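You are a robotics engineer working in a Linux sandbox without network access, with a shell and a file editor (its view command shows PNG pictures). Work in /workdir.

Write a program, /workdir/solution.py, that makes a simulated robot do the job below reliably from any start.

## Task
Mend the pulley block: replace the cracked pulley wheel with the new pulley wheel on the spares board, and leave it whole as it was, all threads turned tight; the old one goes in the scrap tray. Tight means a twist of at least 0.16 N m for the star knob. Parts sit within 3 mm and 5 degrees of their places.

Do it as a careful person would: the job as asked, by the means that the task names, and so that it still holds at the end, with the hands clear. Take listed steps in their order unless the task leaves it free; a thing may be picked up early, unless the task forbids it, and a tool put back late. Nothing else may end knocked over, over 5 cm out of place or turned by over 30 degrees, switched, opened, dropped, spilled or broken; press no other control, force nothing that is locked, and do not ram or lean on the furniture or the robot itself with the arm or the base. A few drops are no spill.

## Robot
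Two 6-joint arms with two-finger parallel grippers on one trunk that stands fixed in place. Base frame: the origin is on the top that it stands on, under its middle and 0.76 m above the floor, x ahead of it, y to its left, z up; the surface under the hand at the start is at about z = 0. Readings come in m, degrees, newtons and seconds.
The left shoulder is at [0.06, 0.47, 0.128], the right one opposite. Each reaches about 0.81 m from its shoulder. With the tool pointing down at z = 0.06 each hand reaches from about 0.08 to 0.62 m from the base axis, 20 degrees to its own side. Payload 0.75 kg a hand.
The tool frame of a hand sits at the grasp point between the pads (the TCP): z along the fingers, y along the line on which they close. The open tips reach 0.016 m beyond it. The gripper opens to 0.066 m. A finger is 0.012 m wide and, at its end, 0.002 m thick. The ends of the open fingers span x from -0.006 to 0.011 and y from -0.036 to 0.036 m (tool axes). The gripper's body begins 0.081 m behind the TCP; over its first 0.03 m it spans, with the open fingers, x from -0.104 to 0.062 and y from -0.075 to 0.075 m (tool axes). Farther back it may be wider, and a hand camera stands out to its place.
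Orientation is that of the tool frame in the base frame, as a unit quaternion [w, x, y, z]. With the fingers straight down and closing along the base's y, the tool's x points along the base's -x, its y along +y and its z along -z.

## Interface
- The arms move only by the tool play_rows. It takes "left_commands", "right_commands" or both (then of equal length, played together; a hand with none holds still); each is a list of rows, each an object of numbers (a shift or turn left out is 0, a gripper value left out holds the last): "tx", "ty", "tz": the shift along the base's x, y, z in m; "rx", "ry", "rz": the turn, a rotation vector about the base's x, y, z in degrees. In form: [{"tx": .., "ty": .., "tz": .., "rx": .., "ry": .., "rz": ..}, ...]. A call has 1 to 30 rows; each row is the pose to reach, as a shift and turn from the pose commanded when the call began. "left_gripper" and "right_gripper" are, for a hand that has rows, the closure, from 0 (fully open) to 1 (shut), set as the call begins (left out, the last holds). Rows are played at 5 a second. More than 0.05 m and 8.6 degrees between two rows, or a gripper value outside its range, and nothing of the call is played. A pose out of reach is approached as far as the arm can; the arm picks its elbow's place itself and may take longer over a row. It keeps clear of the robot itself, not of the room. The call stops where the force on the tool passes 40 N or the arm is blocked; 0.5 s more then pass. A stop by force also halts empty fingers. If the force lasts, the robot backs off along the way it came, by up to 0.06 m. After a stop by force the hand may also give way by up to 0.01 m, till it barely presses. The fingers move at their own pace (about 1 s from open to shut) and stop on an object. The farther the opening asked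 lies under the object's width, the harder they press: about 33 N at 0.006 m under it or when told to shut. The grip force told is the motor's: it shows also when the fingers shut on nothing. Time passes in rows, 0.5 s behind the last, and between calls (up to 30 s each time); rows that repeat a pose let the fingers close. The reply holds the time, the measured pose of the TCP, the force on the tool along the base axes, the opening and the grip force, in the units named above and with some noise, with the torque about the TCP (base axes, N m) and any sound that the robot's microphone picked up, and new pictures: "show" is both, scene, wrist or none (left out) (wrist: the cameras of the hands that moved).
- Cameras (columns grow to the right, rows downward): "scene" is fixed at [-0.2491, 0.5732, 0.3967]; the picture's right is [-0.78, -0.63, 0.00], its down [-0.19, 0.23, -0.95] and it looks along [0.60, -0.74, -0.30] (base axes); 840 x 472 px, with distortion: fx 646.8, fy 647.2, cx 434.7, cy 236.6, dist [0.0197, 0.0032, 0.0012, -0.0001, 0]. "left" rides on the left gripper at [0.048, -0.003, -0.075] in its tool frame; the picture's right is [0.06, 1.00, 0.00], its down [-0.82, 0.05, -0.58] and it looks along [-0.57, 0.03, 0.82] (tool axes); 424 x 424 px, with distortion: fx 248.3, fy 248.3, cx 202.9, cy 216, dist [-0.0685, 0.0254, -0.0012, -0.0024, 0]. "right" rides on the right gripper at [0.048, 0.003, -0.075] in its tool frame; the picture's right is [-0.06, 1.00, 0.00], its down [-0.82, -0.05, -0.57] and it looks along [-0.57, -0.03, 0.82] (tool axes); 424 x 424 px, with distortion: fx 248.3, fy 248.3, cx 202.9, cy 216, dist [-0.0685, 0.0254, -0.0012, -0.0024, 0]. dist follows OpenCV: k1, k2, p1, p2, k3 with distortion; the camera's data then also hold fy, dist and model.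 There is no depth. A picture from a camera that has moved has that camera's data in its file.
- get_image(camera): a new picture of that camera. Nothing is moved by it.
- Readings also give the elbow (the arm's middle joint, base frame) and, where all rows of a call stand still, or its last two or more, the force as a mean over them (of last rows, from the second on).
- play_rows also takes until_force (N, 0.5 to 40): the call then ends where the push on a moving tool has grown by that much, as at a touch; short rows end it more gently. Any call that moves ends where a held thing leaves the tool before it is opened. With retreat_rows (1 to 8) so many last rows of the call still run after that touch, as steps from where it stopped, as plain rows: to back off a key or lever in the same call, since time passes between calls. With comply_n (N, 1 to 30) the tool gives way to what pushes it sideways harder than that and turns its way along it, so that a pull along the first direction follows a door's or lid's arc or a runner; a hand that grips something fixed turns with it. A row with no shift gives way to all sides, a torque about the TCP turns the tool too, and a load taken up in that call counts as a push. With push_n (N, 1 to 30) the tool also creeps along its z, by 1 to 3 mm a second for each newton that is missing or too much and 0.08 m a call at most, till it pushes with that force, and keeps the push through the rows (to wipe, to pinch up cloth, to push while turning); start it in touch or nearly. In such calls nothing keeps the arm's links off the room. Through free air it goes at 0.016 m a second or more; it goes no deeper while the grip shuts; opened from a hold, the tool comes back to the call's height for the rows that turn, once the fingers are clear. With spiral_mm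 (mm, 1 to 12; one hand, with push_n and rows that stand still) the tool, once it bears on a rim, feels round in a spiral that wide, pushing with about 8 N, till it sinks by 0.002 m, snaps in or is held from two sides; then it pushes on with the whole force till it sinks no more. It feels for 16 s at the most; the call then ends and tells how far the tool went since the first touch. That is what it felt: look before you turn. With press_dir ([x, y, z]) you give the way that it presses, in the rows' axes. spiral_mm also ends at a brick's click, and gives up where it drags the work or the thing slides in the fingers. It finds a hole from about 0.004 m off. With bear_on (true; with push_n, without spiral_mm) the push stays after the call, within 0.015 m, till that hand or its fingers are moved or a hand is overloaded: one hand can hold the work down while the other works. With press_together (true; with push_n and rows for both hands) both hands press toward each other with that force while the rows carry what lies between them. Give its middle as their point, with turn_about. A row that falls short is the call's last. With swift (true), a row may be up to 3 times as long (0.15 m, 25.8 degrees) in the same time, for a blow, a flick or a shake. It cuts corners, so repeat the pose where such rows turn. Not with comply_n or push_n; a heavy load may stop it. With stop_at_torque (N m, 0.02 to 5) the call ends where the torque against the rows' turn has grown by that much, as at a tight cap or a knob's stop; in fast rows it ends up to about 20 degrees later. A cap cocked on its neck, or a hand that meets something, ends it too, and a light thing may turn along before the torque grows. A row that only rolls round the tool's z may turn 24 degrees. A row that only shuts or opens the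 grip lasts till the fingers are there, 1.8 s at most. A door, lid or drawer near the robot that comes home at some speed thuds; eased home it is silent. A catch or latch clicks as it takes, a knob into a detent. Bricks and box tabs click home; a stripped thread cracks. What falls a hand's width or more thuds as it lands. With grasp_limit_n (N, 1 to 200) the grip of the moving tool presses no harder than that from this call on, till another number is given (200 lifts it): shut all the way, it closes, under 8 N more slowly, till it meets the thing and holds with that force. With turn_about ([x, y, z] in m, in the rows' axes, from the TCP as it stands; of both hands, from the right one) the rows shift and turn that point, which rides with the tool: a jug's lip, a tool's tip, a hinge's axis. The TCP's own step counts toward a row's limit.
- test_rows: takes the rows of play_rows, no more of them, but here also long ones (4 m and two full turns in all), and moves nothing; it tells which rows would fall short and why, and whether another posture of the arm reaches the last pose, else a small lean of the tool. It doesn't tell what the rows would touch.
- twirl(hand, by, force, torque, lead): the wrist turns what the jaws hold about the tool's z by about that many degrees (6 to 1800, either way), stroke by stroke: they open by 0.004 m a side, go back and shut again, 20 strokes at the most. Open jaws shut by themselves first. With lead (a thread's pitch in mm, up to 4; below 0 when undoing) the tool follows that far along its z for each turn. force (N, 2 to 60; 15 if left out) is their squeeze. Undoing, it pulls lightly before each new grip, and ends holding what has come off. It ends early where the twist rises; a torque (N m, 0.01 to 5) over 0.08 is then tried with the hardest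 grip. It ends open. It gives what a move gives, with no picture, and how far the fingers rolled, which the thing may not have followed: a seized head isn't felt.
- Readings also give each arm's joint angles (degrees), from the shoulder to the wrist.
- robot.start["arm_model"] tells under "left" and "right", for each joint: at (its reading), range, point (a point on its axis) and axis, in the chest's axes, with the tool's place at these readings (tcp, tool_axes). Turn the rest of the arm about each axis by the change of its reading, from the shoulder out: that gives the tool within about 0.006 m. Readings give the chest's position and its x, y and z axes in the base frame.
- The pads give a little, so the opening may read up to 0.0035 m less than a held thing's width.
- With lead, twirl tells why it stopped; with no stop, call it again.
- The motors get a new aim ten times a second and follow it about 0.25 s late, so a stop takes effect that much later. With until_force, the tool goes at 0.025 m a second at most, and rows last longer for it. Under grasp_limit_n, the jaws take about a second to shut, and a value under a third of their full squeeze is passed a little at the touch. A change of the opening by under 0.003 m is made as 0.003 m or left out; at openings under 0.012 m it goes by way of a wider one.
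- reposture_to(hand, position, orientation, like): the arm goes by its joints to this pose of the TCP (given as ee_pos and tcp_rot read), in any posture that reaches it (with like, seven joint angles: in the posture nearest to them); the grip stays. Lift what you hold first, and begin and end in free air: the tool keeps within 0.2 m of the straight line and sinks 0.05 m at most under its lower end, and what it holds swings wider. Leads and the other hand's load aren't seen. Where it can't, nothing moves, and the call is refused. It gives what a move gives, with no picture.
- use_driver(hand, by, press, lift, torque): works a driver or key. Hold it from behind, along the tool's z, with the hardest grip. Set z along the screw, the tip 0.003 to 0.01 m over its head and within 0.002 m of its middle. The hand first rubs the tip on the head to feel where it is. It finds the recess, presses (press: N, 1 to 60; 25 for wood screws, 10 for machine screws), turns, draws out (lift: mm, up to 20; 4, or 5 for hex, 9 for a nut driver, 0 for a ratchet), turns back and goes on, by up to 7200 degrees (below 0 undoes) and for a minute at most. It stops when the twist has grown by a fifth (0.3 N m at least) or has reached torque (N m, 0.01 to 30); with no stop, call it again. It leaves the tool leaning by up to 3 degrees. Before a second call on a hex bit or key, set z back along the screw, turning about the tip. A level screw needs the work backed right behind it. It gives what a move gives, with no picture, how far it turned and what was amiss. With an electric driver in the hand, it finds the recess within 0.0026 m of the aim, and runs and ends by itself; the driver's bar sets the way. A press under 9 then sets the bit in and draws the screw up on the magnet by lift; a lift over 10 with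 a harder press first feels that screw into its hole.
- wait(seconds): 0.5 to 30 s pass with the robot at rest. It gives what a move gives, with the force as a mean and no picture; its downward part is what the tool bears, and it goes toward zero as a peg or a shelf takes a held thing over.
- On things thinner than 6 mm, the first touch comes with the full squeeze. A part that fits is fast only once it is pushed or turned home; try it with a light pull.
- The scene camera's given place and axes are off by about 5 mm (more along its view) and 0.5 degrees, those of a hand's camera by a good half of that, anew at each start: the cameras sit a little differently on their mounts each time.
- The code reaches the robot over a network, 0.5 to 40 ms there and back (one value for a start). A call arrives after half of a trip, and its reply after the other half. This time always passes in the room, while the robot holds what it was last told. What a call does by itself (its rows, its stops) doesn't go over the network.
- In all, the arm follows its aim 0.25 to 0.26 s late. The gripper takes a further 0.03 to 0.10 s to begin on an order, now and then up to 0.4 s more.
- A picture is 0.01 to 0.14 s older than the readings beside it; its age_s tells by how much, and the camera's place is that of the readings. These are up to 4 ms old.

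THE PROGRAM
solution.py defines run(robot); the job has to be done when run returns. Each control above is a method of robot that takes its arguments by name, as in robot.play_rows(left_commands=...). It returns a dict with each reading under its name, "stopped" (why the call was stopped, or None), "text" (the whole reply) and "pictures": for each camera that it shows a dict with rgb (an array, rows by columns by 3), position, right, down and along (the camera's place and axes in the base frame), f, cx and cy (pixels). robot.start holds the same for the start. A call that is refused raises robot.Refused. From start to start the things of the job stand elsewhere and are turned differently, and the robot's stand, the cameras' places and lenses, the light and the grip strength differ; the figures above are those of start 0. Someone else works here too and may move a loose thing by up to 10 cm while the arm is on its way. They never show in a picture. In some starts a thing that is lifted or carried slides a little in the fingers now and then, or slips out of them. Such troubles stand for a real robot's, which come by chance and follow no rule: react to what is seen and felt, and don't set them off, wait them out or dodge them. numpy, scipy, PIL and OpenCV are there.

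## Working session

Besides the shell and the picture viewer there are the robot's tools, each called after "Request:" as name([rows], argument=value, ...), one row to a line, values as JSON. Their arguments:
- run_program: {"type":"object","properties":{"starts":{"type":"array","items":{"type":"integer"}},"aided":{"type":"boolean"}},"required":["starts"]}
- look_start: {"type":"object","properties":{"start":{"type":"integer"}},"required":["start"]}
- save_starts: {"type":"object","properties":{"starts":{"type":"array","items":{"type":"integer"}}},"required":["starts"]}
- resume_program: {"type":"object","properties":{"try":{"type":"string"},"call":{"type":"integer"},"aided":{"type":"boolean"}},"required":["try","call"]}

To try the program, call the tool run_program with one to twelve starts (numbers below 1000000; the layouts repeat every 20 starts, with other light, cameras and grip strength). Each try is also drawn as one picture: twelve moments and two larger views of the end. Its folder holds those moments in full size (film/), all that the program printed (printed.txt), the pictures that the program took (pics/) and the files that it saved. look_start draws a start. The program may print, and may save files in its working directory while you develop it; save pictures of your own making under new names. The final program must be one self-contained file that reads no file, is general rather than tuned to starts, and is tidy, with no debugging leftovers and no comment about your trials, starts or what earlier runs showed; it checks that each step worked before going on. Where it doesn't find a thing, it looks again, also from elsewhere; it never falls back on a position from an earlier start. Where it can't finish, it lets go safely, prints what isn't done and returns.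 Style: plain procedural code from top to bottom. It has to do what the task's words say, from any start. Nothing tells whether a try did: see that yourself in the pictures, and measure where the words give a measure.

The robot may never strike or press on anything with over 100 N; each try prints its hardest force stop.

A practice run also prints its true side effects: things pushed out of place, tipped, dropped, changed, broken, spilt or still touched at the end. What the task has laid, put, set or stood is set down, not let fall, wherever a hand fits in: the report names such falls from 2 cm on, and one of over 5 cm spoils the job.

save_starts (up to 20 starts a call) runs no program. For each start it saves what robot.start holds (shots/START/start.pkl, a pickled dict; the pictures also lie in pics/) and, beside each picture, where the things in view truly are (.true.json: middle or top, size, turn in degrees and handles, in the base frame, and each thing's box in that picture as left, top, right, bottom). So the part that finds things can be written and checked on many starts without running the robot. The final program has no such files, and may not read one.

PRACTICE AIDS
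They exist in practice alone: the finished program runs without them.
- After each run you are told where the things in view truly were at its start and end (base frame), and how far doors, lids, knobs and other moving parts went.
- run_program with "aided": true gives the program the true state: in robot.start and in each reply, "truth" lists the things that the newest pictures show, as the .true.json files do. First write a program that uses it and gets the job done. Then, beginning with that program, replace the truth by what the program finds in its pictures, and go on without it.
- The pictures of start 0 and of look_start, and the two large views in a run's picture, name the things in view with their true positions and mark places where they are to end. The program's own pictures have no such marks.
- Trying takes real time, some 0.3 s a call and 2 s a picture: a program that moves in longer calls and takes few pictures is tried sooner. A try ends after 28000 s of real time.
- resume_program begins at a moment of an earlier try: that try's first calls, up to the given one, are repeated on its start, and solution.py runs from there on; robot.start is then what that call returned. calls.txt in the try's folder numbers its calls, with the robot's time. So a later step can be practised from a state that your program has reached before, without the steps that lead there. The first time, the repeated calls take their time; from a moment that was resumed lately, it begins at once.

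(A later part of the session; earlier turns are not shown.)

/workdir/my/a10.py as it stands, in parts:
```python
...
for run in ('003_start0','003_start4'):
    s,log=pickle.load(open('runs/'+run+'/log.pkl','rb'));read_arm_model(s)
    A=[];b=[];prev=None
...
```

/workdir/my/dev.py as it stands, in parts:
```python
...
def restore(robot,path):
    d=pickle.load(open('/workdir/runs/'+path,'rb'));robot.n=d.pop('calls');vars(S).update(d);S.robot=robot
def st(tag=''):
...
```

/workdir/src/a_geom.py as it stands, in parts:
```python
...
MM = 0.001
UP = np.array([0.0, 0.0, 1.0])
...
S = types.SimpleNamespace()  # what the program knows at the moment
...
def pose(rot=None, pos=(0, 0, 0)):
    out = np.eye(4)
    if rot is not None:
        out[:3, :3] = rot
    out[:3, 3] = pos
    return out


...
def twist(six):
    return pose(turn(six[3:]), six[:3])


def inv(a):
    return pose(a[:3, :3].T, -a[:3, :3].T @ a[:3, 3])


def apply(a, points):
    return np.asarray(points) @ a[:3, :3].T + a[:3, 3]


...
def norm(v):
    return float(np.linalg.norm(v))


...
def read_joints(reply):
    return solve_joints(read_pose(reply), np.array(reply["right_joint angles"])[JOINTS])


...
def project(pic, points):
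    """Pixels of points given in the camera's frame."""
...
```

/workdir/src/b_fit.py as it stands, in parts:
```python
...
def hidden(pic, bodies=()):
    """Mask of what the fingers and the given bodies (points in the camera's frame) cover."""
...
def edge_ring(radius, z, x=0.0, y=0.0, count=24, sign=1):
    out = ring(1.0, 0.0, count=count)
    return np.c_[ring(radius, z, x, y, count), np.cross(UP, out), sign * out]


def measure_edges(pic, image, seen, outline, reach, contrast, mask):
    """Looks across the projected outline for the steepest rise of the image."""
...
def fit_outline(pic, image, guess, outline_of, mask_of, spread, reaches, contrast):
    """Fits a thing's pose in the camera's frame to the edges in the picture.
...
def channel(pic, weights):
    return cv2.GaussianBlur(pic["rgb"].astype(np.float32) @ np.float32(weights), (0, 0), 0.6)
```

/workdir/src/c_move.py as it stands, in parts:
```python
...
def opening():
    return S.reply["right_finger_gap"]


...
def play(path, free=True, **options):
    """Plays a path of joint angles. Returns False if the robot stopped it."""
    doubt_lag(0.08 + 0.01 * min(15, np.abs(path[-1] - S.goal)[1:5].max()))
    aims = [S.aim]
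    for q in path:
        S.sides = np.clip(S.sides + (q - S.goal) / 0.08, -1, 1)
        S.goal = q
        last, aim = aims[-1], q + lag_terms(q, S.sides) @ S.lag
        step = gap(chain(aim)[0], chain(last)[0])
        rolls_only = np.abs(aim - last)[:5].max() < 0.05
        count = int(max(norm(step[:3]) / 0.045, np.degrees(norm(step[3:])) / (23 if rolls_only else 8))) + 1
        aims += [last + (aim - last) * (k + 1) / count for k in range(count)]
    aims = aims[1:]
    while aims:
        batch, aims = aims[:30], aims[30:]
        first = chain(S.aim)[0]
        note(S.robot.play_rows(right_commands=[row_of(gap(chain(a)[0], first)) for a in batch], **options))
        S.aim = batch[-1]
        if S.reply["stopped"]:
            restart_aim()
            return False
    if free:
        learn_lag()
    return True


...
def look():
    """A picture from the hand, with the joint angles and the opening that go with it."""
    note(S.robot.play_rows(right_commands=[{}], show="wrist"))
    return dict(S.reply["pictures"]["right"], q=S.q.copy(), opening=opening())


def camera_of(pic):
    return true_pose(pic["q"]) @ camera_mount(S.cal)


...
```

View /workdir/my/z.png

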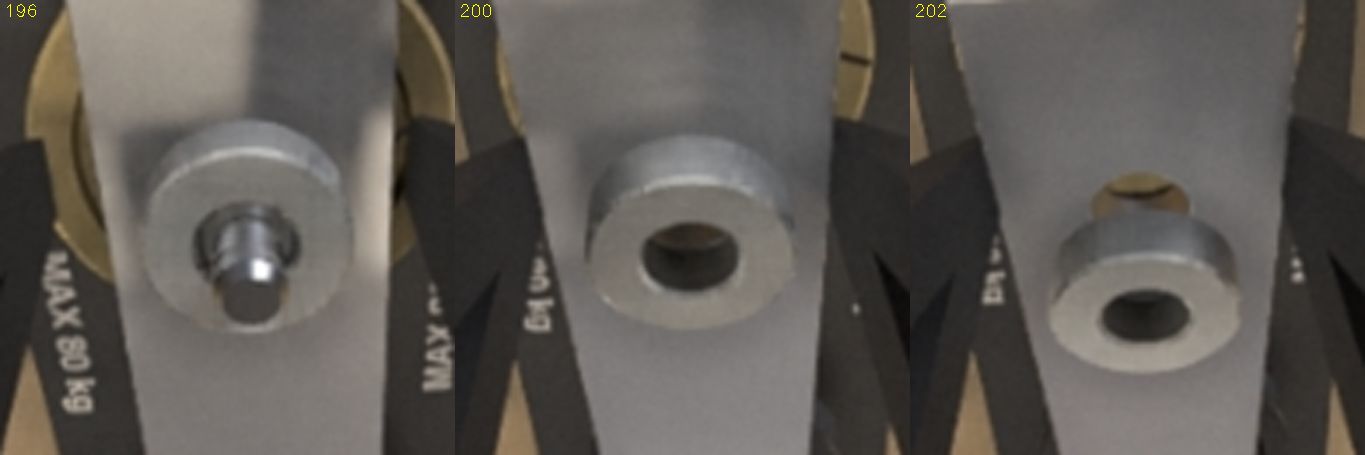

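```bash
cd /workdir && python3 - <<'EOF'
s=open('/workdir/src/c_move.py').read()
s=s.replace("rolls_only = np.abs(aim - last)[:5].max() < 0.05","rolls_only = np.abs(aim - last)[:5].max() < 0.6")
s=s.replace("(23 if rolls_only else 8)","(23.5 if rolls_only else 8)")
open('/workdir/src/c_move.py','w').write(s)
EOF
cat > my/off.py <<'EOF'
import glob,pickle,sys
for f in sorted(glob.glob('/workdir/src/[a-y]_*.py')): exec(open(f).read())
np.set_printoptions(precision=2,suppress=True,linewidth=200)
def load(run,ck=None):
    st,log=pickle.load(open('/workdir/runs/'+run+'/log.pkl','rb'))
    f='/workdir/runs/'+run+'/ck_%s.pkl'%ck if ck else sorted(glob.glob('/workdir/runs/'+run+'/ck_*.pkl'))[0]
    vars(S).update(pickle.load(open(f,'rb')))
    P={n:dict(r['pictures']['right'],q=read_joints(r),opening=r['right_finger_gap'],reply=r) for n,_,_,r in log if 'right' in r.get('pictures',{})}
    return P,log
def crop(pic,mid,half=60,sc=3,pts=(),pts2=(),text=''):
    x,y=int(mid[0])-half,int(mid[1])-half
    im=cv2.warpAffine(pic['rgb'][...,::-1].copy(),np.array([[sc,0,-x*sc],[0,sc,-y*sc]],float),(int(2*half*sc),int(2*half*sc)),flags=cv2.INTER_CUBIC)
    for P,c in ((pts,(0,255,0)),(pts2,(255,0,255))):
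        for p in P: cv2.circle(im,(int(round((p[0]-x)*sc)),int(round((p[1]-y)*sc))),1,c,-1)
    cv2.putText(im,text,(3,14),0,.45,(0,255,255),1)
    return im
def sheet(ims,cols,name='/workdir/my/z.png'):
    ims=list(ims)
    while len(ims)%cols: ims.append(ims[0]*0)
    cv2.imwrite(name,np.vstack([np.hstack(ims[i:i+cols]) for i in range(0,len(ims),cols)]))
EOF
cat > my/a11.py <<'EOF'
exec(open('/workdir/my/off.py').read())
P,log=load('008_start2')
def knob_outline(eye,g):
    a=np.linspace(0,2*np.pi,72,endpoint=False)
    r=g[0]+g[1]*np.cos(6*a)+g[5]*np.cos(12*a);dr=-6*g[1]*np.sin(6*a)-12*g[5]*np.sin(12*a)
    out=np.c_[np.cos(a),np.sin(a),0*a];side=np.cross(UP,out)
    pts=out*r[:,None];al=side*r[:,None]+out*dr[:,None];al/=np.linalg.norm(al,axis=1)[:,None];n=np.cross(al,UP)
    pts[:,2]=np.where(((eye-pts)*n).sum(1)>0,g[2],g[3])
    return np.r_[np.c_[pts,al,n],edge_ring(g[4],.0255,count=18,sign=-1)]
g=np.array([17.8,1.7,14,23.5,4.2,0])*MM
D=[];ims=[]
for n,pic in P.items():
    if n>30 and n not in (104,106,184,186):continue
    if n<=30: ks=[S.block@pose(None,[x,0,.0665]) for x in (-.05,.05)]
    else: ks=[S.block@pose(None,[-.1 if n<150 else .1,-.11,0])]
    for K in ks:
        guess=inv(camera_of(pic))@K
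        if guess[2,3]>.17:continue
        rgb=pic['rgb'].astype('f4');im=-channel(pic,[1,-1,0])
        f=fit_outline(pic,im,guess,lambda e:knob_outline(e,g),lambda s:hidden(pic),[4,4,2,1,1,10],(7,4,2.5,2),8)
        if f.good<50:continue
        o=knob_outline(inv(f.seen)[:3,3],g);goal,nr,vis,fd=measure_edges(pic,im,f.seen,o,2.5,8,hidden(pic))
        D.append((pic,f.seen,goal,nr,fd));print(n,f.good,round(f.share,2),f.six[:3]*1000,np.degrees(f.six[3:]))
        ims.append(crop(pic,project(pic,f.seen[:3,3]+f.seen[:3,2]*.02),55,2.5,goal[fd],project(pic,apply(f.seen,o[:,:3]))))
def fn(x):
    gg=x[:6]*MM;out=[]
    for i,(pic,seen,goal,nr,fd) in enumerate(D):
        T=seen@twist(x[6+6*i:12+6*i]*[MM,MM,MM,.002,.002,.05]);o=knob_outline(inv(seen)[:3,3],gg)
        out+=[((project(pic,apply(T,o[:,:3]))-goal)*nr).sum(1)[fd],x[6+6*i:12+6*i]*[.1,.1,3,1,1,.1]]
    return np.concatenate(out)
r=least_squares(fn,np.r_[g/MM,np.zeros(6*len(D))],loss='cauchy',f_scale=.5);print(r.x[:6],np.median(abs(r.fun)))
sheet(ims[-4:],4)
EOF
python3 my/a11.py
```

```text
13 89 0.99 [-0.83  0.25  3.7 ] [0.57 0.32 0.06]
15 62 0.69 [-0.78 -0.37  2.51] [-0.24  0.56 -0.62]
15 81 0.96 [-0.98  0.16  4.66] [ 0.12 -0.24  0.15]
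21 72 0.99 [0.63 0.98 3.81] [0.09 0.06 0.41]
21 87 0.97 [-0.34  1.05  4.53] [-0.14 -0.18  0.23]
23 85 1.0 [-0.08  0.88  5.11] [0.09 0.13 0.04]
27 90 1.0 [-0.7   0.29  4.66] [-0.05 -0.52  0.26]
29 87 0.97 [-0.99  0.19  4.37] [ 0.18 -0.16  0.25]
104 87 0.97 [-2.41 -0.4   3.76] [-0.13  0.01 -3.37]
184 84 0.93 [-3.52 -0.43  4.13] [ 0.05 -0.09 14.87]
[17.87  1.71 14.11 23.58  4.12  0.02] 0.16863665025729052
```

View /workdir/my/z.png

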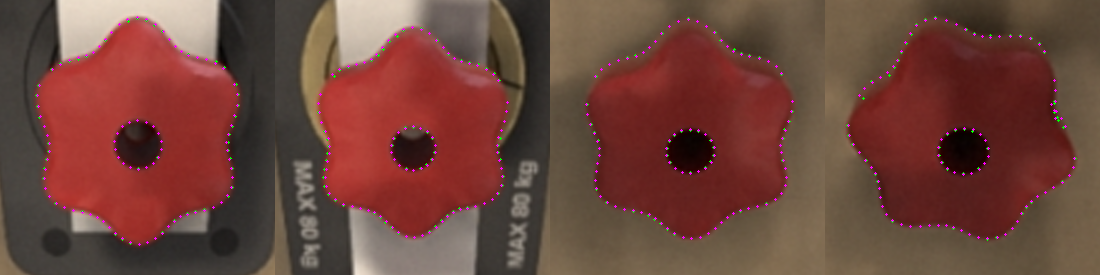

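```bash
cd /workdir && ls -la . src my runs && cat mk.sh
```

```text
.:
total 76
drwxr-xr-x  9 agent agent  4096 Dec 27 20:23 .
drwxr-xr-x 22 root  root   4096 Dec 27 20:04 ..
drwxr-xr-x  2 agent agent  4096 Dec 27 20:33 __pycache__
-rwxr-xr-x  1 agent agent   138 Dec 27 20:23 mk.sh
drwxr-xr-x  3 agent agent  4096 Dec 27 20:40 my
drwxr-xr-x  2 agent agent  4096 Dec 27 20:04 pics
drwxr-xr-x 10 agent agent  4096 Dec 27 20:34 runs
drwxr-xr-x 22 agent agent  4096 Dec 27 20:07 shots
-rw-r--r--  1 agent agent 29116 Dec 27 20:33 solution.py
drwxr-xr-x  2 agent agent  4096 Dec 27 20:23 src
drwxr-xr-x  3 agent agent  4096 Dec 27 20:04 start0

my:
total 78040
drwxr-xr-x 3 agent agent     4096 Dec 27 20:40 .
drwxr-xr-x 9 agent agent     4096 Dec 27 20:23 ..
-rw-r--r-- 1 agent agent 34044303 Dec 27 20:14 003_start0.pkl
-rw-r--r-- 1 agent agent 34036794 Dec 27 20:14 003_start4.pkl
drwxr-xr-x 2 agent agent     4096 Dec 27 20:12 __pycache__
-rw-r--r-- 1 agent agent     1373 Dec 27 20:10 a1.py
-rw-r--r-- 1 agent agent     1224 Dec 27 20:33 a10.py
-rw-r--r-- 1 agent agent     1871 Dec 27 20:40 a11.py
-rw-r--r-- 1 agent agent      559 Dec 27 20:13 a2.py
-rw-r--r-- 1 agent agent     1167 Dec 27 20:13 a3.py
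-rw-r--r-- 1 agent agent     1211 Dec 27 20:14 a4.py
-rw-r--r-- 1 agent agent      488 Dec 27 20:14 a5.py
-rw-r--r-- 1 agent agent     3545 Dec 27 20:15 a6.py
-rw-r--r-- 1 agent agent      555 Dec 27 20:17 a7.py
-rw-r--r-- 1 agent agent     1177 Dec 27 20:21 a8.py
-rw-r--r-- 1 agent agent     1526 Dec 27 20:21 a9.py
-rw-r--r-- 1 agent agent     1452 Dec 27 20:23 dev.py
-rw-r--r-- 1 agent agent      779 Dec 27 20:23 e1.py
-rw-r--r-- 1 agent agent     1159 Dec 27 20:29 e2.py
-rw-r--r-- 1 agent agent     2007 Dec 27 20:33 e3.py
-rw-r--r-- 1 agent agent  3274990 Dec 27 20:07 m0.png
-rw-r--r-- 1 agent agent  3247313 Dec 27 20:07 m1.png
-rw-r--r-- 1 agent agent  3722374 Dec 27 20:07 m2.png
-rw-r--r-- 1 agent agent  1176182 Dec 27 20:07 m3.png
-rw-r--r-- 1 agent agent     1229 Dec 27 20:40 off.py
-rw-r--r-- 1 agent agent      882 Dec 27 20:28 show.py
-rw-r--r-- 1 agent agent     5512 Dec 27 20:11 v0.py
-rw-r--r-- 1 agent agent   307684 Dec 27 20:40 z.png

runs:
total 40
drwxr-xr-x 10 agent agent 4096 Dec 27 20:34 .
drwxr-xr-x  9 agent agent 4096 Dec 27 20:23 ..
drwxr-xr-x  4 agent agent 4096 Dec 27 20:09 002_start0
drwxr-xr-x  4 agent agent 4096 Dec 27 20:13 003_start0
drwxr-xr-x  4 agent agent 4096 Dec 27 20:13 003_start4
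drwxr-xr-x  4 agent agent 4096 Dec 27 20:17 004_start7
drwxr-xr-x  4 agent agent 4096 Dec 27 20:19 005_start2
drwxr-xr-x  4 agent agent 4096 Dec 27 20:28 006_start2
drwxr-xr-x  4 agent agent 4096 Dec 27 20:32 007_start2
drwxr-xr-x  4 agent agent 4096 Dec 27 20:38 008_start2

src:
total 40
drwxr-xr-x 2 agent agent 4096 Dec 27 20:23 .
drwxr-xr-x 9 agent agent 4096 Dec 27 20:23 ..
-rw-r--r-- 1 agent agent 6145 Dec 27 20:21 a_geom.py
-rw-r--r-- 1 agent agent 4512 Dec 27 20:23 b_fit.py
-rw-r--r-- 1 agent agent 7422 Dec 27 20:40 c_move.py
-rw-r--r-- 1 agent agent 7925 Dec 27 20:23 d_block.py
#!/bin/sh
# mk.sh EXPERIMENT.py : dev build
cd /workdir; cat src/[a-y]_*.py my/dev.py $1 > solution.py; python3 -m py_compile solution.py
```

```bash
cd /workdir && cat src/a_geom.py src/b_fit.py
```

```text
import types

import cv2
import numpy as np
from scipy.optimize import least_squares
from scipy.spatial.transform import Rotation

MM = 0.001
UP = np.array([0.0, 0.0, 1.0])
JOINTS = [0, 1, 3, 4, 5, 6]

# The block, in its own frame: x runs through both studs, z up from the bench.
BASE_HALF = (0.115, 0.045)
BASE_TOP = 0.014
BASE_CORNER = 0.0126
BASE_HOLES = (0.1012, 0.028, 0.0045)
STUD_X = 0.05
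STUD_TOP = 0.076
STUD_RADIUS = 0.004

S = types.SimpleNamespace()  # what the program knows at the moment


class Trouble(Exception):
    """A step did not work and cannot be repeated."""


# ---------------------------------------------------------------- geometry

def pose(rot=None, pos=(0, 0, 0)):
    out = np.eye(4)
    if rot is not None:
        out[:3, :3] = rot
    out[:3, 3] = pos
    return out


def turn(vector):
    return cv2.Rodrigues(np.asarray(vector, float))[0]


def yaw(degrees):
    return turn(UP * np.radians(degrees))


def twist(six):
    return pose(turn(six[3:]), six[:3])


def inv(a):
    return pose(a[:3, :3].T, -a[:3, :3].T @ a[:3, 3])


def apply(a, points):
    return np.asarray(points) @ a[:3, :3].T + a[:3, 3]


def shifted(a, by):
    return pose(a[:3, :3], a[:3, 3] + by)


def gap(a, b):
    """Shift and turn (base axes) that take pose b to pose a."""
    return np.r_[a[:3, 3] - b[:3, 3], Rotation.from_matrix(a[:3, :3] @ b[:3, :3].T).as_rotvec()]


def norm(v):
    return float(np.linalg.norm(v))


def heading(v):
    return float(np.degrees(np.arctan2(v[1], v[0])))


def wrapped(angle, period=360.0):
    return (angle + period / 2) % period - period / 2


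def tilt(a):
    return float(np.degrees(np.arccos(np.clip(a[2, 2], -1, 1))))


def pointing_down(head, lean=0.0):
    """Fingers down, camera facing the given heading; lean swings the fingertips that way."""
    return yaw(head) @ turn([0, -np.radians(lean), 0]) @ np.diag([-1.0, 1.0, -1.0])


def ring(radius, z, x=0.0, y=0.0, count=24):
    a = np.linspace(0, 2 * np.pi, count, endpoint=False)
    return np.c_[x + radius * np.cos(a), y + radius * np.sin(a), np.full(count, z)]


# ---------------------------------------------------------------- the arm's model

def read_arm_model(start):
    model = start["arm_model"]["right"]
    chest = np.array(start["chest position"])
    axes = np.array(model["axis"])[JOINTS]
    S.axes = axes / np.linalg.norm(axes, axis=1)[:, None]
    S.points = np.array(model["point"])[JOINTS] + chest
    S.at = np.array(model["at"])[JOINTS]
    S.limits = np.array(model["range"])[JOINTS]
    S.tool = pose(Rotation.from_matrix(np.array(model["tool_axes"]).T).as_matrix(), model["tcp"] + chest)


def chain(q):
    """Tool pose, joint axes and points on them at the joint angles q."""
    total, axes, points = np.eye(4), [], []
    for axis, point, angle in zip(S.axes, S.points, np.radians(q - S.at)):
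        axes.append(total[:3, :3] @ axis)
        points.append(apply(total, point))
        rot = turn(axis * angle)
        total = total @ pose(rot, point - rot @ point)
    return total @ S.tool, np.array(axes), np.array(points)


def solve_joints(target, q):
    q = np.array(q, float)
    for _ in range(60):
        tool, axes, points = chain(q)
        jac = np.r_[np.cross(axes, tool[:3, 3] - points).T, axes.T]
        step = np.linalg.solve(jac.T @ jac + 1e-6 * np.eye(6), jac.T @ gap(target, tool))
        size = np.abs(step).max()
        q += np.degrees(step) * min(1.0, 0.3 / (size + 1e-12))
        if size < 1e-6:
            break
    return q


def read_pose(reply):
    w, x, y, z = reply["right_tcp_rot"]
    return pose(Rotation.from_quat([x, y, z, w]).as_matrix(), reply["right_ee_pos"])


def read_joints(reply):
    return solve_joints(read_pose(reply), np.array(reply["right_joint angles"])[JOINTS])


def levers(q):
    """The lever on which the hand's weight bends each joint, in metres."""
    tool, axes, points = chain(q)
    return np.einsum("ij,ij->i", np.cross(apply(tool, [0.01, 0, -0.12]) - points, -UP), axes)


def joint_errors(lever, cal):
    """True joint angles less the read ones: a zero error and a bend under load."""
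    return cal[:6] + cal[6:12] * lever


def true_pose(q):
    return chain(q + joint_errors(levers(q), S.cal))[0]


def joints_for(target, near):
    q = solve_joints(target, near)
    return q - joint_errors(levers(q), S.cal)


def camera_mount(cal):
    return S.nominal_mount @ twist(np.r_[cal[12:15] * MM, np.radians(cal[15:18])])


# ---------------------------------------------------------------- pictures

def project(pic, points):
    """Pixels of points given in the camera's frame."""
    z = np.maximum(points[..., 2], 1e-3)
    x, y = points[..., 0] / z, points[..., 1] / z
    k1, k2, p1, p2, k3 = pic["dist"]
    r = np.minimum(x * x + y * y, 2.5)
    g = 1 + r * (k1 + r * (k2 + r * k3))
    return np.stack([pic["f"] * (x * g + 2 * p1 * x * y + p2 * (r + 2 * x * x)) + pic["cx"],
                     pic["fy"] * (y * g + p1 * (r + 2 * y * y) + 2 * p2 * x * y) + pic["cy"]], -1)


def rays(pic, pixels):
    matrix = np.array([[pic["f"], 0, pic["cx"]], [0, pic["fy"], pic["cy"]], [0, 0, 1]])
    flat = cv2.undistortPoints(np.asarray(pixels, float).reshape(-1, 1, 2), matrix, np.array(pic["dist"]))
    return np.c_[flat[:, 0], np.ones(len(flat))]


def on_plane(pic, camera, pixels, z):
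    ray = rays(pic, pixels) @ camera[:3, :3].T
    return camera[:3, 3] + ray * ((z - camera[2, 3]) / np.minimum(ray[:, 2], -1e-3))[:, None]


def sample(image, pixels, fill=None):
    maps = np.clip(pixels, -99, 9999).astype(np.float32).reshape(len(pixels), -1, 2)
    border = cv2.BORDER_REPLICATE if fill is None else cv2.BORDER_CONSTANT
    out = cv2.remap(image, maps, None, cv2.INTER_LINEAR, borderMode=border, borderValue=fill or 0)
    return out.reshape(pixels.shape[:-1] + image.shape[2:])


def paint(mask, pic, points):
    """Marks the outline of a convex body, given by points in the camera's frame."""
    points = points[points[:, 2] > 0.005]
    if len(points) > 2:
        pixels = np.clip(project(pic, points), -3000, 3000)
        cv2.fillConvexPoly(mask, cv2.convexHull(np.round(pixels).astype(np.int32)), 1)


# One finger in the tool's frame, with y counted outward from its pad.
FINGER = np.array([[9, 0, 16], [-1, 0, 16], [9, 2, 16], [-1, 2, 16], [-7, 0, -21], [11.5, 0, -21], [11, 20, -21],
                   [-7, 20, -21], [-13, 1, -70], [13, 1, -70], [13, 50, -35], [13, 40, -70]]) * MM
FINGER_SLIDE = np.array([[x, y, z] for x in (-12, 15) for y in (22, 75) for z in (-36, -60)]) * MM


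def hidden(pic, bodies=()):
    """Mask of what the fingers and the given bodies (points in the camera's frame) cover."""
    mask = np.zeros(pic["rgb"].shape[:2], np.uint8)
    from_tool = inv(camera_mount(S.cal))
    for side in (1, -1):
        for shape in (FINGER, FINGER_SLIDE):
            paint(mask, pic, apply(from_tool, (shape + [0, pic["opening"] / 2, 0]) * [1, side, 1]))
    for body in bodies:
        paint(mask, pic, body)
    mask[[0, -1]] = 1
    mask[:, [0, -1]] = 1
    return cv2.dilate(mask, np.ones((5, 5), np.uint8))


def edge_line(a, b, count, outward):
    """A straight piece of outline: rows of point, direction and the side that is brighter."""
    a, b = np.array(a, float), np.array(b, float)
    points = a + np.linspace(0, 1, count)[:, None] * (b - a)
    return np.c_[points, np.tile(np.r_[(b - a) / norm(b - a), outward], (count, 1))]


def edge_ring(radius, z, x=0.0, y=0.0, count=24, sign=1):
    out = ring(1.0, 0.0, count=count)
    return np.c_[ring(radius, z, x, y, count), np.cross(UP, out), sign * out]


def measure_edges(pic, image, seen, outline, reach, contrast, mask):
    """Looks across the projected outline for the steepest rise of the image."""
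    pixels = project(pic, apply(seen, outline[:, :3]))
    along = project(pic, apply(seen, outline[:, :3] + 1e-4 * outline[:, 3:6])) - pixels
    across = project(pic, apply(seen, outline[:, :3] + 1e-4 * outline[:, 6:9])) - pixels
    normal = np.c_[along[:, 1], -along[:, 0]] / (np.linalg.norm(along, axis=1)[:, None] + 1e-12)
    normal *= np.where((normal * across).sum(1) < 0, -1, 1)[:, None]
    steps = np.arange(-reach - 1, reach + 1.01, 0.25)
    lines = pixels[:, None] + steps[None, :, None] * normal[:, None]
    profile = sample(image, lines)
    rise = profile[:, 6:] - profile[:, :-6]
    if rise.ndim == 3:
        rise = np.linalg.norm(rise, axis=2)
    rise[sample(mask, lines[:, 3:-3], fill=1) > 0] = 0
    steps, rows = steps[3:-3], np.arange(len(outline))
    best = (rise * (1 - 0.3 * (steps / (reach + 1)) ** 2)).argmax(1)
    best = np.clip(best, 1, len(steps) - 2)
    before, peak, after = rise[rows, best - 1], rise[rows, best], rise[rows, best + 1]
    offset = steps[best] + 0.125 * np.clip((before - after) / np.minimum(before - 2 * peak + after, -1e-6), -4, 4)
    visible = sample(mask, pixels, fill=1) == 0
    found = visible & (peak > contrast) & (np.minimum(before, after) > 0) & (np.abs(offset) < reach)
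    return pixels + offset[:, None] * normal, normal, visible, found


def fit_outline(pic, image, guess, outline_of, mask_of, spread, reaches, contrast):
    """Fits a thing's pose in the camera's frame to the edges in the picture.

    outline_of takes the camera's place in the thing's frame, mask_of the pose; spread says how far
    (mm and degrees, in the thing's axes) the pose may be off the guess.
    """
    spread = np.r_[np.array(spread[:3]) * MM, np.radians(spread[3:])]
    six = np.zeros(6)
    for reach in reaches:
        seen = guess @ twist(six)
        outline = outline_of(inv(seen)[:3, 3])
        goal, normal, visible, found = measure_edges(pic, image, seen, outline, reach, contrast, mask_of(seen))
        points, goal, normal = outline[found, :3], goal[found], normal[found]

        def misfit(x):
            return ((project(pic, apply(guess @ twist(x), points)) - goal) * normal).sum(1)

        for _ in range(4):
            miss = misfit(six)
            jac = np.stack([(misfit(six + 1e-6 * e) - miss) / 1e-6 for e in np.eye(6)], 1)
            scale = max(0.4, reach / 4)
            weight = 1 / (1 + (miss / scale) ** 2) / (2 * scale) ** 2
            info = (jac * weight[:, None]).T @ jac
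            six -= np.linalg.solve(info + np.diag(spread ** -2), jac.T @ (weight * miss) + six / spread ** 2)
    good = int((np.abs(misfit(six)) < 0.8).sum())
    return types.SimpleNamespace(seen=guess @ twist(six), six=six, info=info, good=good,
                                 share=good / max(1, visible.sum()), edges=goal)


def channel(pic, weights):
    return cv2.GaussianBlur(pic["rgb"].astype(np.float32) @ np.float32(weights), (0, 0), 0.6)
```

```bash
cd /workdir && cat src/c_move.py src/d_block.py
```

```text
# ---------------------------------------------------------------- moving

JAW = 0.066
PRELOAD = np.array([0.5, 0.5, 0.8, 0.7, 0.8, 0.7])  # run-up of each joint before a fine stop, degrees


def note(reply):
    S.reply = reply
    S.q = read_joints(reply)
    return reply


def hand():
    return true_pose(S.q)


def opening():
    return S.reply["right_finger_gap"]


def row_of(six):
    return dict(zip(("tx", "ty", "tz", "rx", "ry", "rz"), map(float, np.r_[six[:3], np.degrees(six[3:])])))


def lag_terms(q, sides):
    """How far the aim must lead the joints is these terms times S.lag: each joint's sag, its friction
    on the side that it came from, and the offset (mm, degrees) of the robot's aim from ours."""
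    tool, axes, points = chain(q)
    back = np.linalg.pinv(np.r_[np.cross(axes, tool[:3, 3] - points).T, axes.T], 1e-3)
    return np.c_[np.eye(6), np.diag(sides), np.degrees(back[:, :3]) * MM, back[:, 3:] @ tool[:3, :3]]


def learn_lag():
    """One step of a Kalman filter, after the arm has come to rest in free air."""
    terms = lag_terms(S.q, S.sides)
    gain = S.lag_cover @ terms.T @ np.linalg.inv(terms @ S.lag_cover @ terms.T + np.eye(6) * 0.13 ** 2)
    S.lag = S.lag + gain @ np.clip(S.aim - S.q - terms @ S.lag, -1.5, 1.5)
    S.lag_cover = S.lag_cover - gain @ terms @ S.lag_cover


def doubt_lag(sag):
    S.lag_cover = S.lag_cover + np.diag(np.r_[sag * np.array([0.4, 1, 1, 0.4, 0.6, 0.4]), [sag / 8] * 6, [0] * 6] ** 2)


def restart_aim():
    """After a stop the robot aims at where the hand stands."""
    S.goal, S.aim, S.sides = S.q.copy(), S.q.copy(), np.zeros(6)
    S.lag[12:] = 0
    S.lag_cover[12:], S.lag_cover[:, 12:] = 0, 0
    S.lag_cover[12:, 12:] = np.diag([3, 3, 4, 0.7, 0.7, 0.5]) ** 2
    doubt_lag(0.3)


def play(path, free=True, **options):
    """Plays a path of joint angles. Returns False if the robot stopped it."""
    doubt_lag(0.08 + 0.01 * min(15, np.abs(path[-1] - S.goal)[1:5].max()))
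    aims = [S.aim]
    for q in path:
        S.sides = np.clip(S.sides + (q - S.goal) / 0.08, -1, 1)
        S.goal = q
        last, aim = aims[-1], q + lag_terms(q, S.sides) @ S.lag
        step = gap(chain(aim)[0], chain(last)[0])
        rolls_only = np.abs(aim - last)[:5].max() < 0.6
        count = int(max(norm(step[:3]) / 0.045, np.degrees(norm(step[3:])) / (23.5 if rolls_only else 8))) + 1
        aims += [last + (aim - last) * (k + 1) / count for k in range(count)]
    aims = aims[1:]
    while aims:
        batch, aims = aims[:30], aims[30:]
        first = chain(S.aim)[0]
        note(S.robot.play_rows(right_commands=[row_of(gap(chain(a)[0], first)) for a in batch], **options))
        S.aim = batch[-1]
        if S.reply["stopped"]:
            restart_aim()
            return False
    if free:
        learn_lag()
    return True


def line(start, target, step=0.025, ease=True):
    """Joint angles along a straight way from the joint angles start to a true pose."""
    first = true_pose(start)
    way = gap(target, first)
    roll = joints_near(target, start)[5] - start[5]
    swing = np.radians(wrapped(heading(-target[:3, 0]) - heading(-first[:3, 0])))
    swing += 2 * np.pi * np.round((np.radians(heading(target[:2, 3] - S.points[0, :2]) - heading(
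        first[:2, 3] - S.points[0, :2]) - roll) - swing) / (2 * np.pi))
    rest = Rotation.from_matrix(turn(-swing * UP) @ target[:3, :3] @ first[:3, :3].T).as_rotvec()
    count = int(np.ceil(max(norm(way[:3]) / step, np.degrees(np.hypot(swing, norm(rest))) / 5.5, 1)))
    shares = list(np.arange(1, count + 1) / count)
    if ease and norm(way[:3]) / count > 0.004:
        shares = [0.4 / count] + shares[:-1] + [1 - 0.4 / count, 1 - 0.1 / count, 1]
    path, q = [], start
    for share in shares:
        q = joints_for(pose(turn(share * swing * UP) @ turn(share * rest) @ first[:3, :3],
                            first[:3, 3] + share * way[:3]), q)
        path.append(q)
    return path


def joints_near(target, near):
    """Joint angles for a true pose, with the wrist's roll inside its range."""
    seed = np.array(near, float)
    seed[0] = heading(target[:2, 3] - S.points[0, :2])
    seed[5] = wrapped(seed[0] - heading(-target[:3, 0]))
    return joints_for(target, seed)


def move(*targets, step=0.025, free=True, **options):
    path = [S.goal]
    for target in targets:
        path += line(path[-1], target, step)
    return play(path[1:] + [path[-1]], free, **options)


def settle(target, within=0.5 * MM, tries=5):
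    """Stops at a pose as closely as the joints allow, with each joint ready to go on downward."""
    if norm(gap(target, true_pose(S.goal))[:3]) > 0.004:
        move(shifted(target, 0.004 * UP))
    for attempt in range(tries):
        q = joints_near(target, S.goal)
        lower = joints_for(shifted(target, -0.01 * UP), q) - q
        run_up = PRELOAD * np.array([1, np.sign(lower[1]), np.sign(lower[2]), -1, np.sign(lower[4]), 1])
        play([q - run_up * k for k in (1, 1, 0.7, 0.45, 0.25, 0.1, 0, 0)])
        miss = gap(target, hand())
        if max(norm(miss[:2]), abs(miss[2]) / 2) < within * (1 + 0.2 * attempt) and norm(miss[3:]) < 0.012:
            break
    return miss


def grip(width, **options):
    """Sets the opening; 0 shuts the fingers."""
    note(S.robot.play_rows(right_commands=[{}] * 3, right_gripper=float(np.clip(1 - width / JAW, 0, 1)), **options))


def spin(degrees, rise=0.0, rate=20, **options):
    """Rolls the wrist alone, anticlockwise from above, while the hand rises that far."""
    count = int(np.ceil(abs(degrees) / rate))
    start = S.goal.copy()
    end = joints_for(shifted(true_pose(start), rise * UP), start) if rise else start.copy()
    end[5] = start[5] - degrees
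    return play([start + (end - start) * min(1, (k + 1) / count) for k in range(count + 1)], **options)


def measure_friction():
    """Rocks all joints to and fro, so that the filter learns how far each trails its aim."""
    middle, swing = S.goal.copy(), np.array([2.0, 2.5, -2.5, -2.0, 2.5, 2.0])
    for side in (1, -1, 1, -1):
        play([middle + swing * side * k for k in (-0.3, 0.3, 0.7, 0.9, 1, 1)])


def clear_left_arm():
    """The left arm is not needed: it goes to its own side."""
    way = np.array([0.3, 0.42, 0.28]) - S.reply["left_ee_pos"]
    if way[1] > 0:
        count = int(norm(way) / 0.03) + 2
        note(S.robot.play_rows(left_commands=[row_of(np.r_[way * (k + 1) / count, 0, 0, 0]) for k in range(count)]))


def look():
    """A picture from the hand, with the joint angles and the opening that go with it."""
    note(S.robot.play_rows(right_commands=[{}], show="wrist"))
    return dict(S.reply["pictures"]["right"], q=S.q.copy(), opening=opening())


def camera_of(pic):
    return true_pose(pic["q"]) @ camera_mount(S.cal)


def start_up(robot):
    S.robot = robot
    read_arm_model(robot.start)
    note(robot.start)
    pic = robot.start["pictures"]["right"]
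    axes = Rotation.from_matrix(np.c_[pic["right"], pic["down"], pic["along"]]).as_matrix()
    S.nominal_mount = inv(read_pose(robot.start)) @ pose(axes, pic["position"])
    S.cal = np.zeros(18)
    S.lag = np.r_[np.zeros(6), 0.14, 1.0, 0.45, 0.1, 0.25, 0.22, np.zeros(6)]
    S.lag_cover = np.diag(np.r_[0.2, 1, 1, 0.2, 1, 0.2, 0.06, 0.3, 0.2, 0.06, 0.12, 0.12, np.zeros(6)]) ** 2
    S.views, S.finger_view, S.block = [], None, None
    S.parts, S.held = {}, None
    restart_aim()
    learn_lag()


# ---------------------------------------------------------------- the block and the calibration

CAL_SPREAD = np.array([1.5, 1, 1, 3, 3, 3, 0.01, 1.5, 1.5, 5, 5, 0.01, 3, 3, 3, 0.35, 0.35, 0.35])


def base_outline(eye):
    """The base's silhouette and its four screw holes; the bench is the brighter side."""
    length, width = np.array(BASE_HALF) - BASE_CORNER
    pieces = []
    for s in (1, -1):
        pieces.append(edge_line([-length, s * BASE_HALF[1], 0], [length, s * BASE_HALF[1], 0], 44, [0, s, 0]))
        pieces.append(edge_line([s * BASE_HALF[0], -width, 0], [s * BASE_HALF[0], width, 0], 18, [s, 0, 0]))
        for t in (1, -1):
            corner = edge_ring(BASE_CORNER, 0, s * length, t * width, 20)
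            pieces.append(corner[(s * corner[:, 6] > 0.1) & (t * corner[:, 7] > 0.1)])
    edge = np.concatenate(pieces)
    edge[:, 2] = np.where(((eye - edge[:, :3]) * edge[:, 6:]).sum(1) > 0, 0, BASE_TOP)
    x, y, radius = BASE_HOLES
    return np.concatenate([edge] + [edge_ring(radius, BASE_TOP, s * x, t * y, 12) for s in (1, -1) for t in (1, -1)])


def cylinder(radius, low, high, x=0.0):
    return np.r_[ring(radius, low, x), ring(radius, high, x)]


def box(half_x, half_y, low, high):
    return np.array([[x, y, z] for x in (-half_x, half_x) for y in (-half_y, half_y) for z in (low, high)])


def fit_block(pic, guess, reaches=(6, 4, 2.5, 2), knobs=False):
    """The block's pose in the camera's frame."""
    bodies = [cylinder(0.029, 0.02, 0.042, x) for x in (STUD_X, -STUD_X)]
    bodies += [cylinder(0.021, 0.06, 0.093, x) for x in (STUD_X, -STUD_X)] + [box(0.081, 0.018, 0.05, 0.058)]

    def mask_of(seen):
        return hidden(pic, [apply(seen, body) for body in bodies])

    return fit_outline(pic, channel(pic, [1, 0, 0]), guess, base_outline, mask_of, [20, 20, 8, 4, 4, 6], reaches, 4)


def block_at(x, y, head):
    return pose(yaw(head), [x, y, 0])


def add_view(pic, fit):
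    """Keeps a sighting of the block for the calibration."""
    cover = np.linalg.inv(fit.info + np.diag([1e2] * 3 + [1.0] * 3)) + np.diag([(0.2 * MM) ** 2] * 3 + [0.001 ** 2] * 3)
    S.views.append((pic["q"], levers(pic["q"]), fit.seen, np.linalg.cholesky(np.linalg.inv(cover)).T))


def calibrate():
    """Fits the arm's errors, the camera's mount and the block's place to all sightings."""
    def own_gap(expected, seen):
        return gap(inv(seen) @ expected, np.eye(4))

    def misfit(x):
        cal, block = x[:18] * CAL_SPREAD, block_at(x[18] / 100, x[19] / 100, x[20])
        mount, out = camera_mount(cal), [x[:18]]
        for q, lever, seen, weight in S.views:
            miss = weight @ own_gap(inv(chain(q + joint_errors(lever, cal))[0] @ mount) @ block, seen)
            out.append(miss / (1 + miss @ miss / 25) ** 0.25)
        if S.finger_view is not None:
            out.append(own_gap(inv(mount), S.finger_view)[:3] / (0.3 * MM))
        return np.concatenate(out)

    start = np.r_[S.cal / CAL_SPREAD, S.block[:2, 3] * 100, heading(S.block[:3, 0])]
    result = least_squares(misfit, start, method="lm", max_nfev=200, ftol=1e-4)
    S.cal, S.block = result.x[:18] * CAL_SPREAD, block_at(result.x[18] / 100, result.x[19] / 100, result.x[20])
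    return result


def fit_fingers(pics):
    """Where the open fingers stand in the camera's view tells how the camera sits on the hand."""
    half = np.mean([pic["opening"] for pic in pics]) / 2
    lines = [([7.5, 0, 16], [0.5, 0, 16], 8, [0, 0, 1]), ([-1.4, 0, 11.8], [-8.7, 0, -32], 16, [-1, 0, 0]),
             ([10, 3.4, 11.8], [10, 25, -5.5], 16, [0, 0.6, 0.8])]
    outline = np.concatenate([edge_line(np.array(a) * MM + [0, half, 0], np.array(b) * MM + [0, half, 0], count, out)
                              for a, b, count, out in lines])
    outline = np.r_[outline, outline * np.tile([1, -1, 1], 3)]
    image = np.percentile([channel(pic, [1, 0, 0]) for pic in pics], 80, axis=0).astype(np.float32)
    nothing = np.zeros(image.shape, np.uint8)
    fit = fit_outline(pics[0], image, inv(camera_mount(S.cal)), lambda eye: outline, lambda seen: nothing,
                      [8, 8, 8, 0.05, 0.05, 0.05], (24, 12, 6, 3, 2), 8)
    if fit.share > 0.6:
        S.finger_view = fit.seen
    return fit


def redness(pic):
    rgb = cv2.GaussianBlur(pic["rgb"].astype(np.float32), (0, 0), 1.0)
    return (rgb[..., 0] - rgb[..., 1:].max(2)) / (rgb[..., 0] + 25)


def blobs(pic, mask, z, least=20):
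    """Middle and width on the plane at height z of each patch of the mask."""
    found = []
    for contour in cv2.findContours(mask.astype(np.uint8), cv2.RETR_EXTERNAL, cv2.CHAIN_APPROX_NONE)[0]:
        if cv2.contourArea(contour) >= least:
            flat = on_plane(pic, camera_of(pic), contour[:, 0], z)[:, :2].astype(np.float32)
            middle, sides, angle = cv2.minAreaRect(flat)
            found.append(types.SimpleNamespace(at=np.r_[middle, z], short=min(sides), long=max(sides), flat=flat,
                                               head=angle + (90 if sides[0] < sides[1] else 0), contour=contour))
    return found


def spot_block(pic):
    """Two red knobs a stud's distance apart with the base's outline under them."""
    knobs = [b for b in blobs(pic, redness(pic) > 0.36, 0.085) if 0.024 < b.short and b.long < 0.07]
    best = None
    for i, a in enumerate(knobs):
        for b in knobs[:i]:
            if abs(norm(a.at - b.at) - 2 * STUD_X) < 0.022:
                middle = (a.at + b.at) / 2
                outward = heading(middle[:2] - S.points[0, :2])
                head = outward + wrapped(heading(a.at - b.at) - outward, 180)
                guess = inv(camera_of(pic)) @ block_at(middle[0], middle[1], head)
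                fit = fit_block(pic, guess, (14, 10, 6, 4, 2.5, 2))
                level = tilt(camera_of(pic) @ fit.seen) < 14
                if level and fit.share > 0.6 and fit.good > 60 and (best is None or fit.good > best.good):
                    best = fit
    return best


def view_pose(point, head, height, lean=0.0):
    """A pose of the hand, that high over the bench, that has the point clear above the fingers in its picture."""
    back = (height + 0.075 - point[2]) * np.tan(np.radians(12 + lean)) - 0.048 + 0.075 * np.sin(np.radians(lean))
    return pose(pointing_down(head, lean), np.r_[point[:2] - back * yaw(head)[:2, 0], height])


def find_block():
    for x, y, head in ((0.26, -0.16, 90), (0.26, -0.28, 90), (0.28, -0.04, 80), (0.3, -0.2, 20), (0.22, -0.36, 60)):
        move(view_pose(np.array([x, y, 0]), head, 0.27))
        pic = look()
        fit = spot_block(pic)
        if fit:
            seen = camera_of(pic) @ fit.seen
            S.block = block_at(seen[0, 3], seen[1, 3], heading(seen[:3, 0]))
            add_view(pic, fit)
            calibrate()
            return
    raise Trouble("the pulley block was not found")


def survey_block():
    """Looks at the block from many sides, and so learns where the hand truly is."""
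    pics = []
    axis = heading(S.block[:3, 0])
    outward = heading(S.block[:2, 3] - S.points[0, :2])
    views = [(axis, 0, 0.2, 0), (axis, -0.03, 0.15, 14), (outward + 65, 0, 0.17, 0), (outward + 120, 0, 0.16, -10),
             (outward + 30, 0, 0.16, -12), (outward - 40, 0, 0.18, 12), (outward - 90, 0, 0.15, 0),
             (outward - 140, 0, 0.17, 0), (outward - 70, 0, 0.23, -8), (axis, 0.06, 0.135, 0), (axis, -0.05, 0.135, 0)]
    for head, along, height, lean in views:
        move(view_pose(apply(S.block, [along, 0, 0.03]), head, height, lean))
        pic = look()
        pics.append(pic)
        fit = fit_block(pic, inv(camera_of(pic)) @ S.block, (14, 9, 6, 4, 2.5, 2))
        if fit.share < 0.65 or fit.good < 50:
            fit = spot_block(pic)
        if fit:
            add_view(pic, fit)
            calibrate()
    if len(S.views) < 7:
        raise Trouble("the pulley block could not be measured")
    fit_fingers(pics)
    return calibrate(), pics
```

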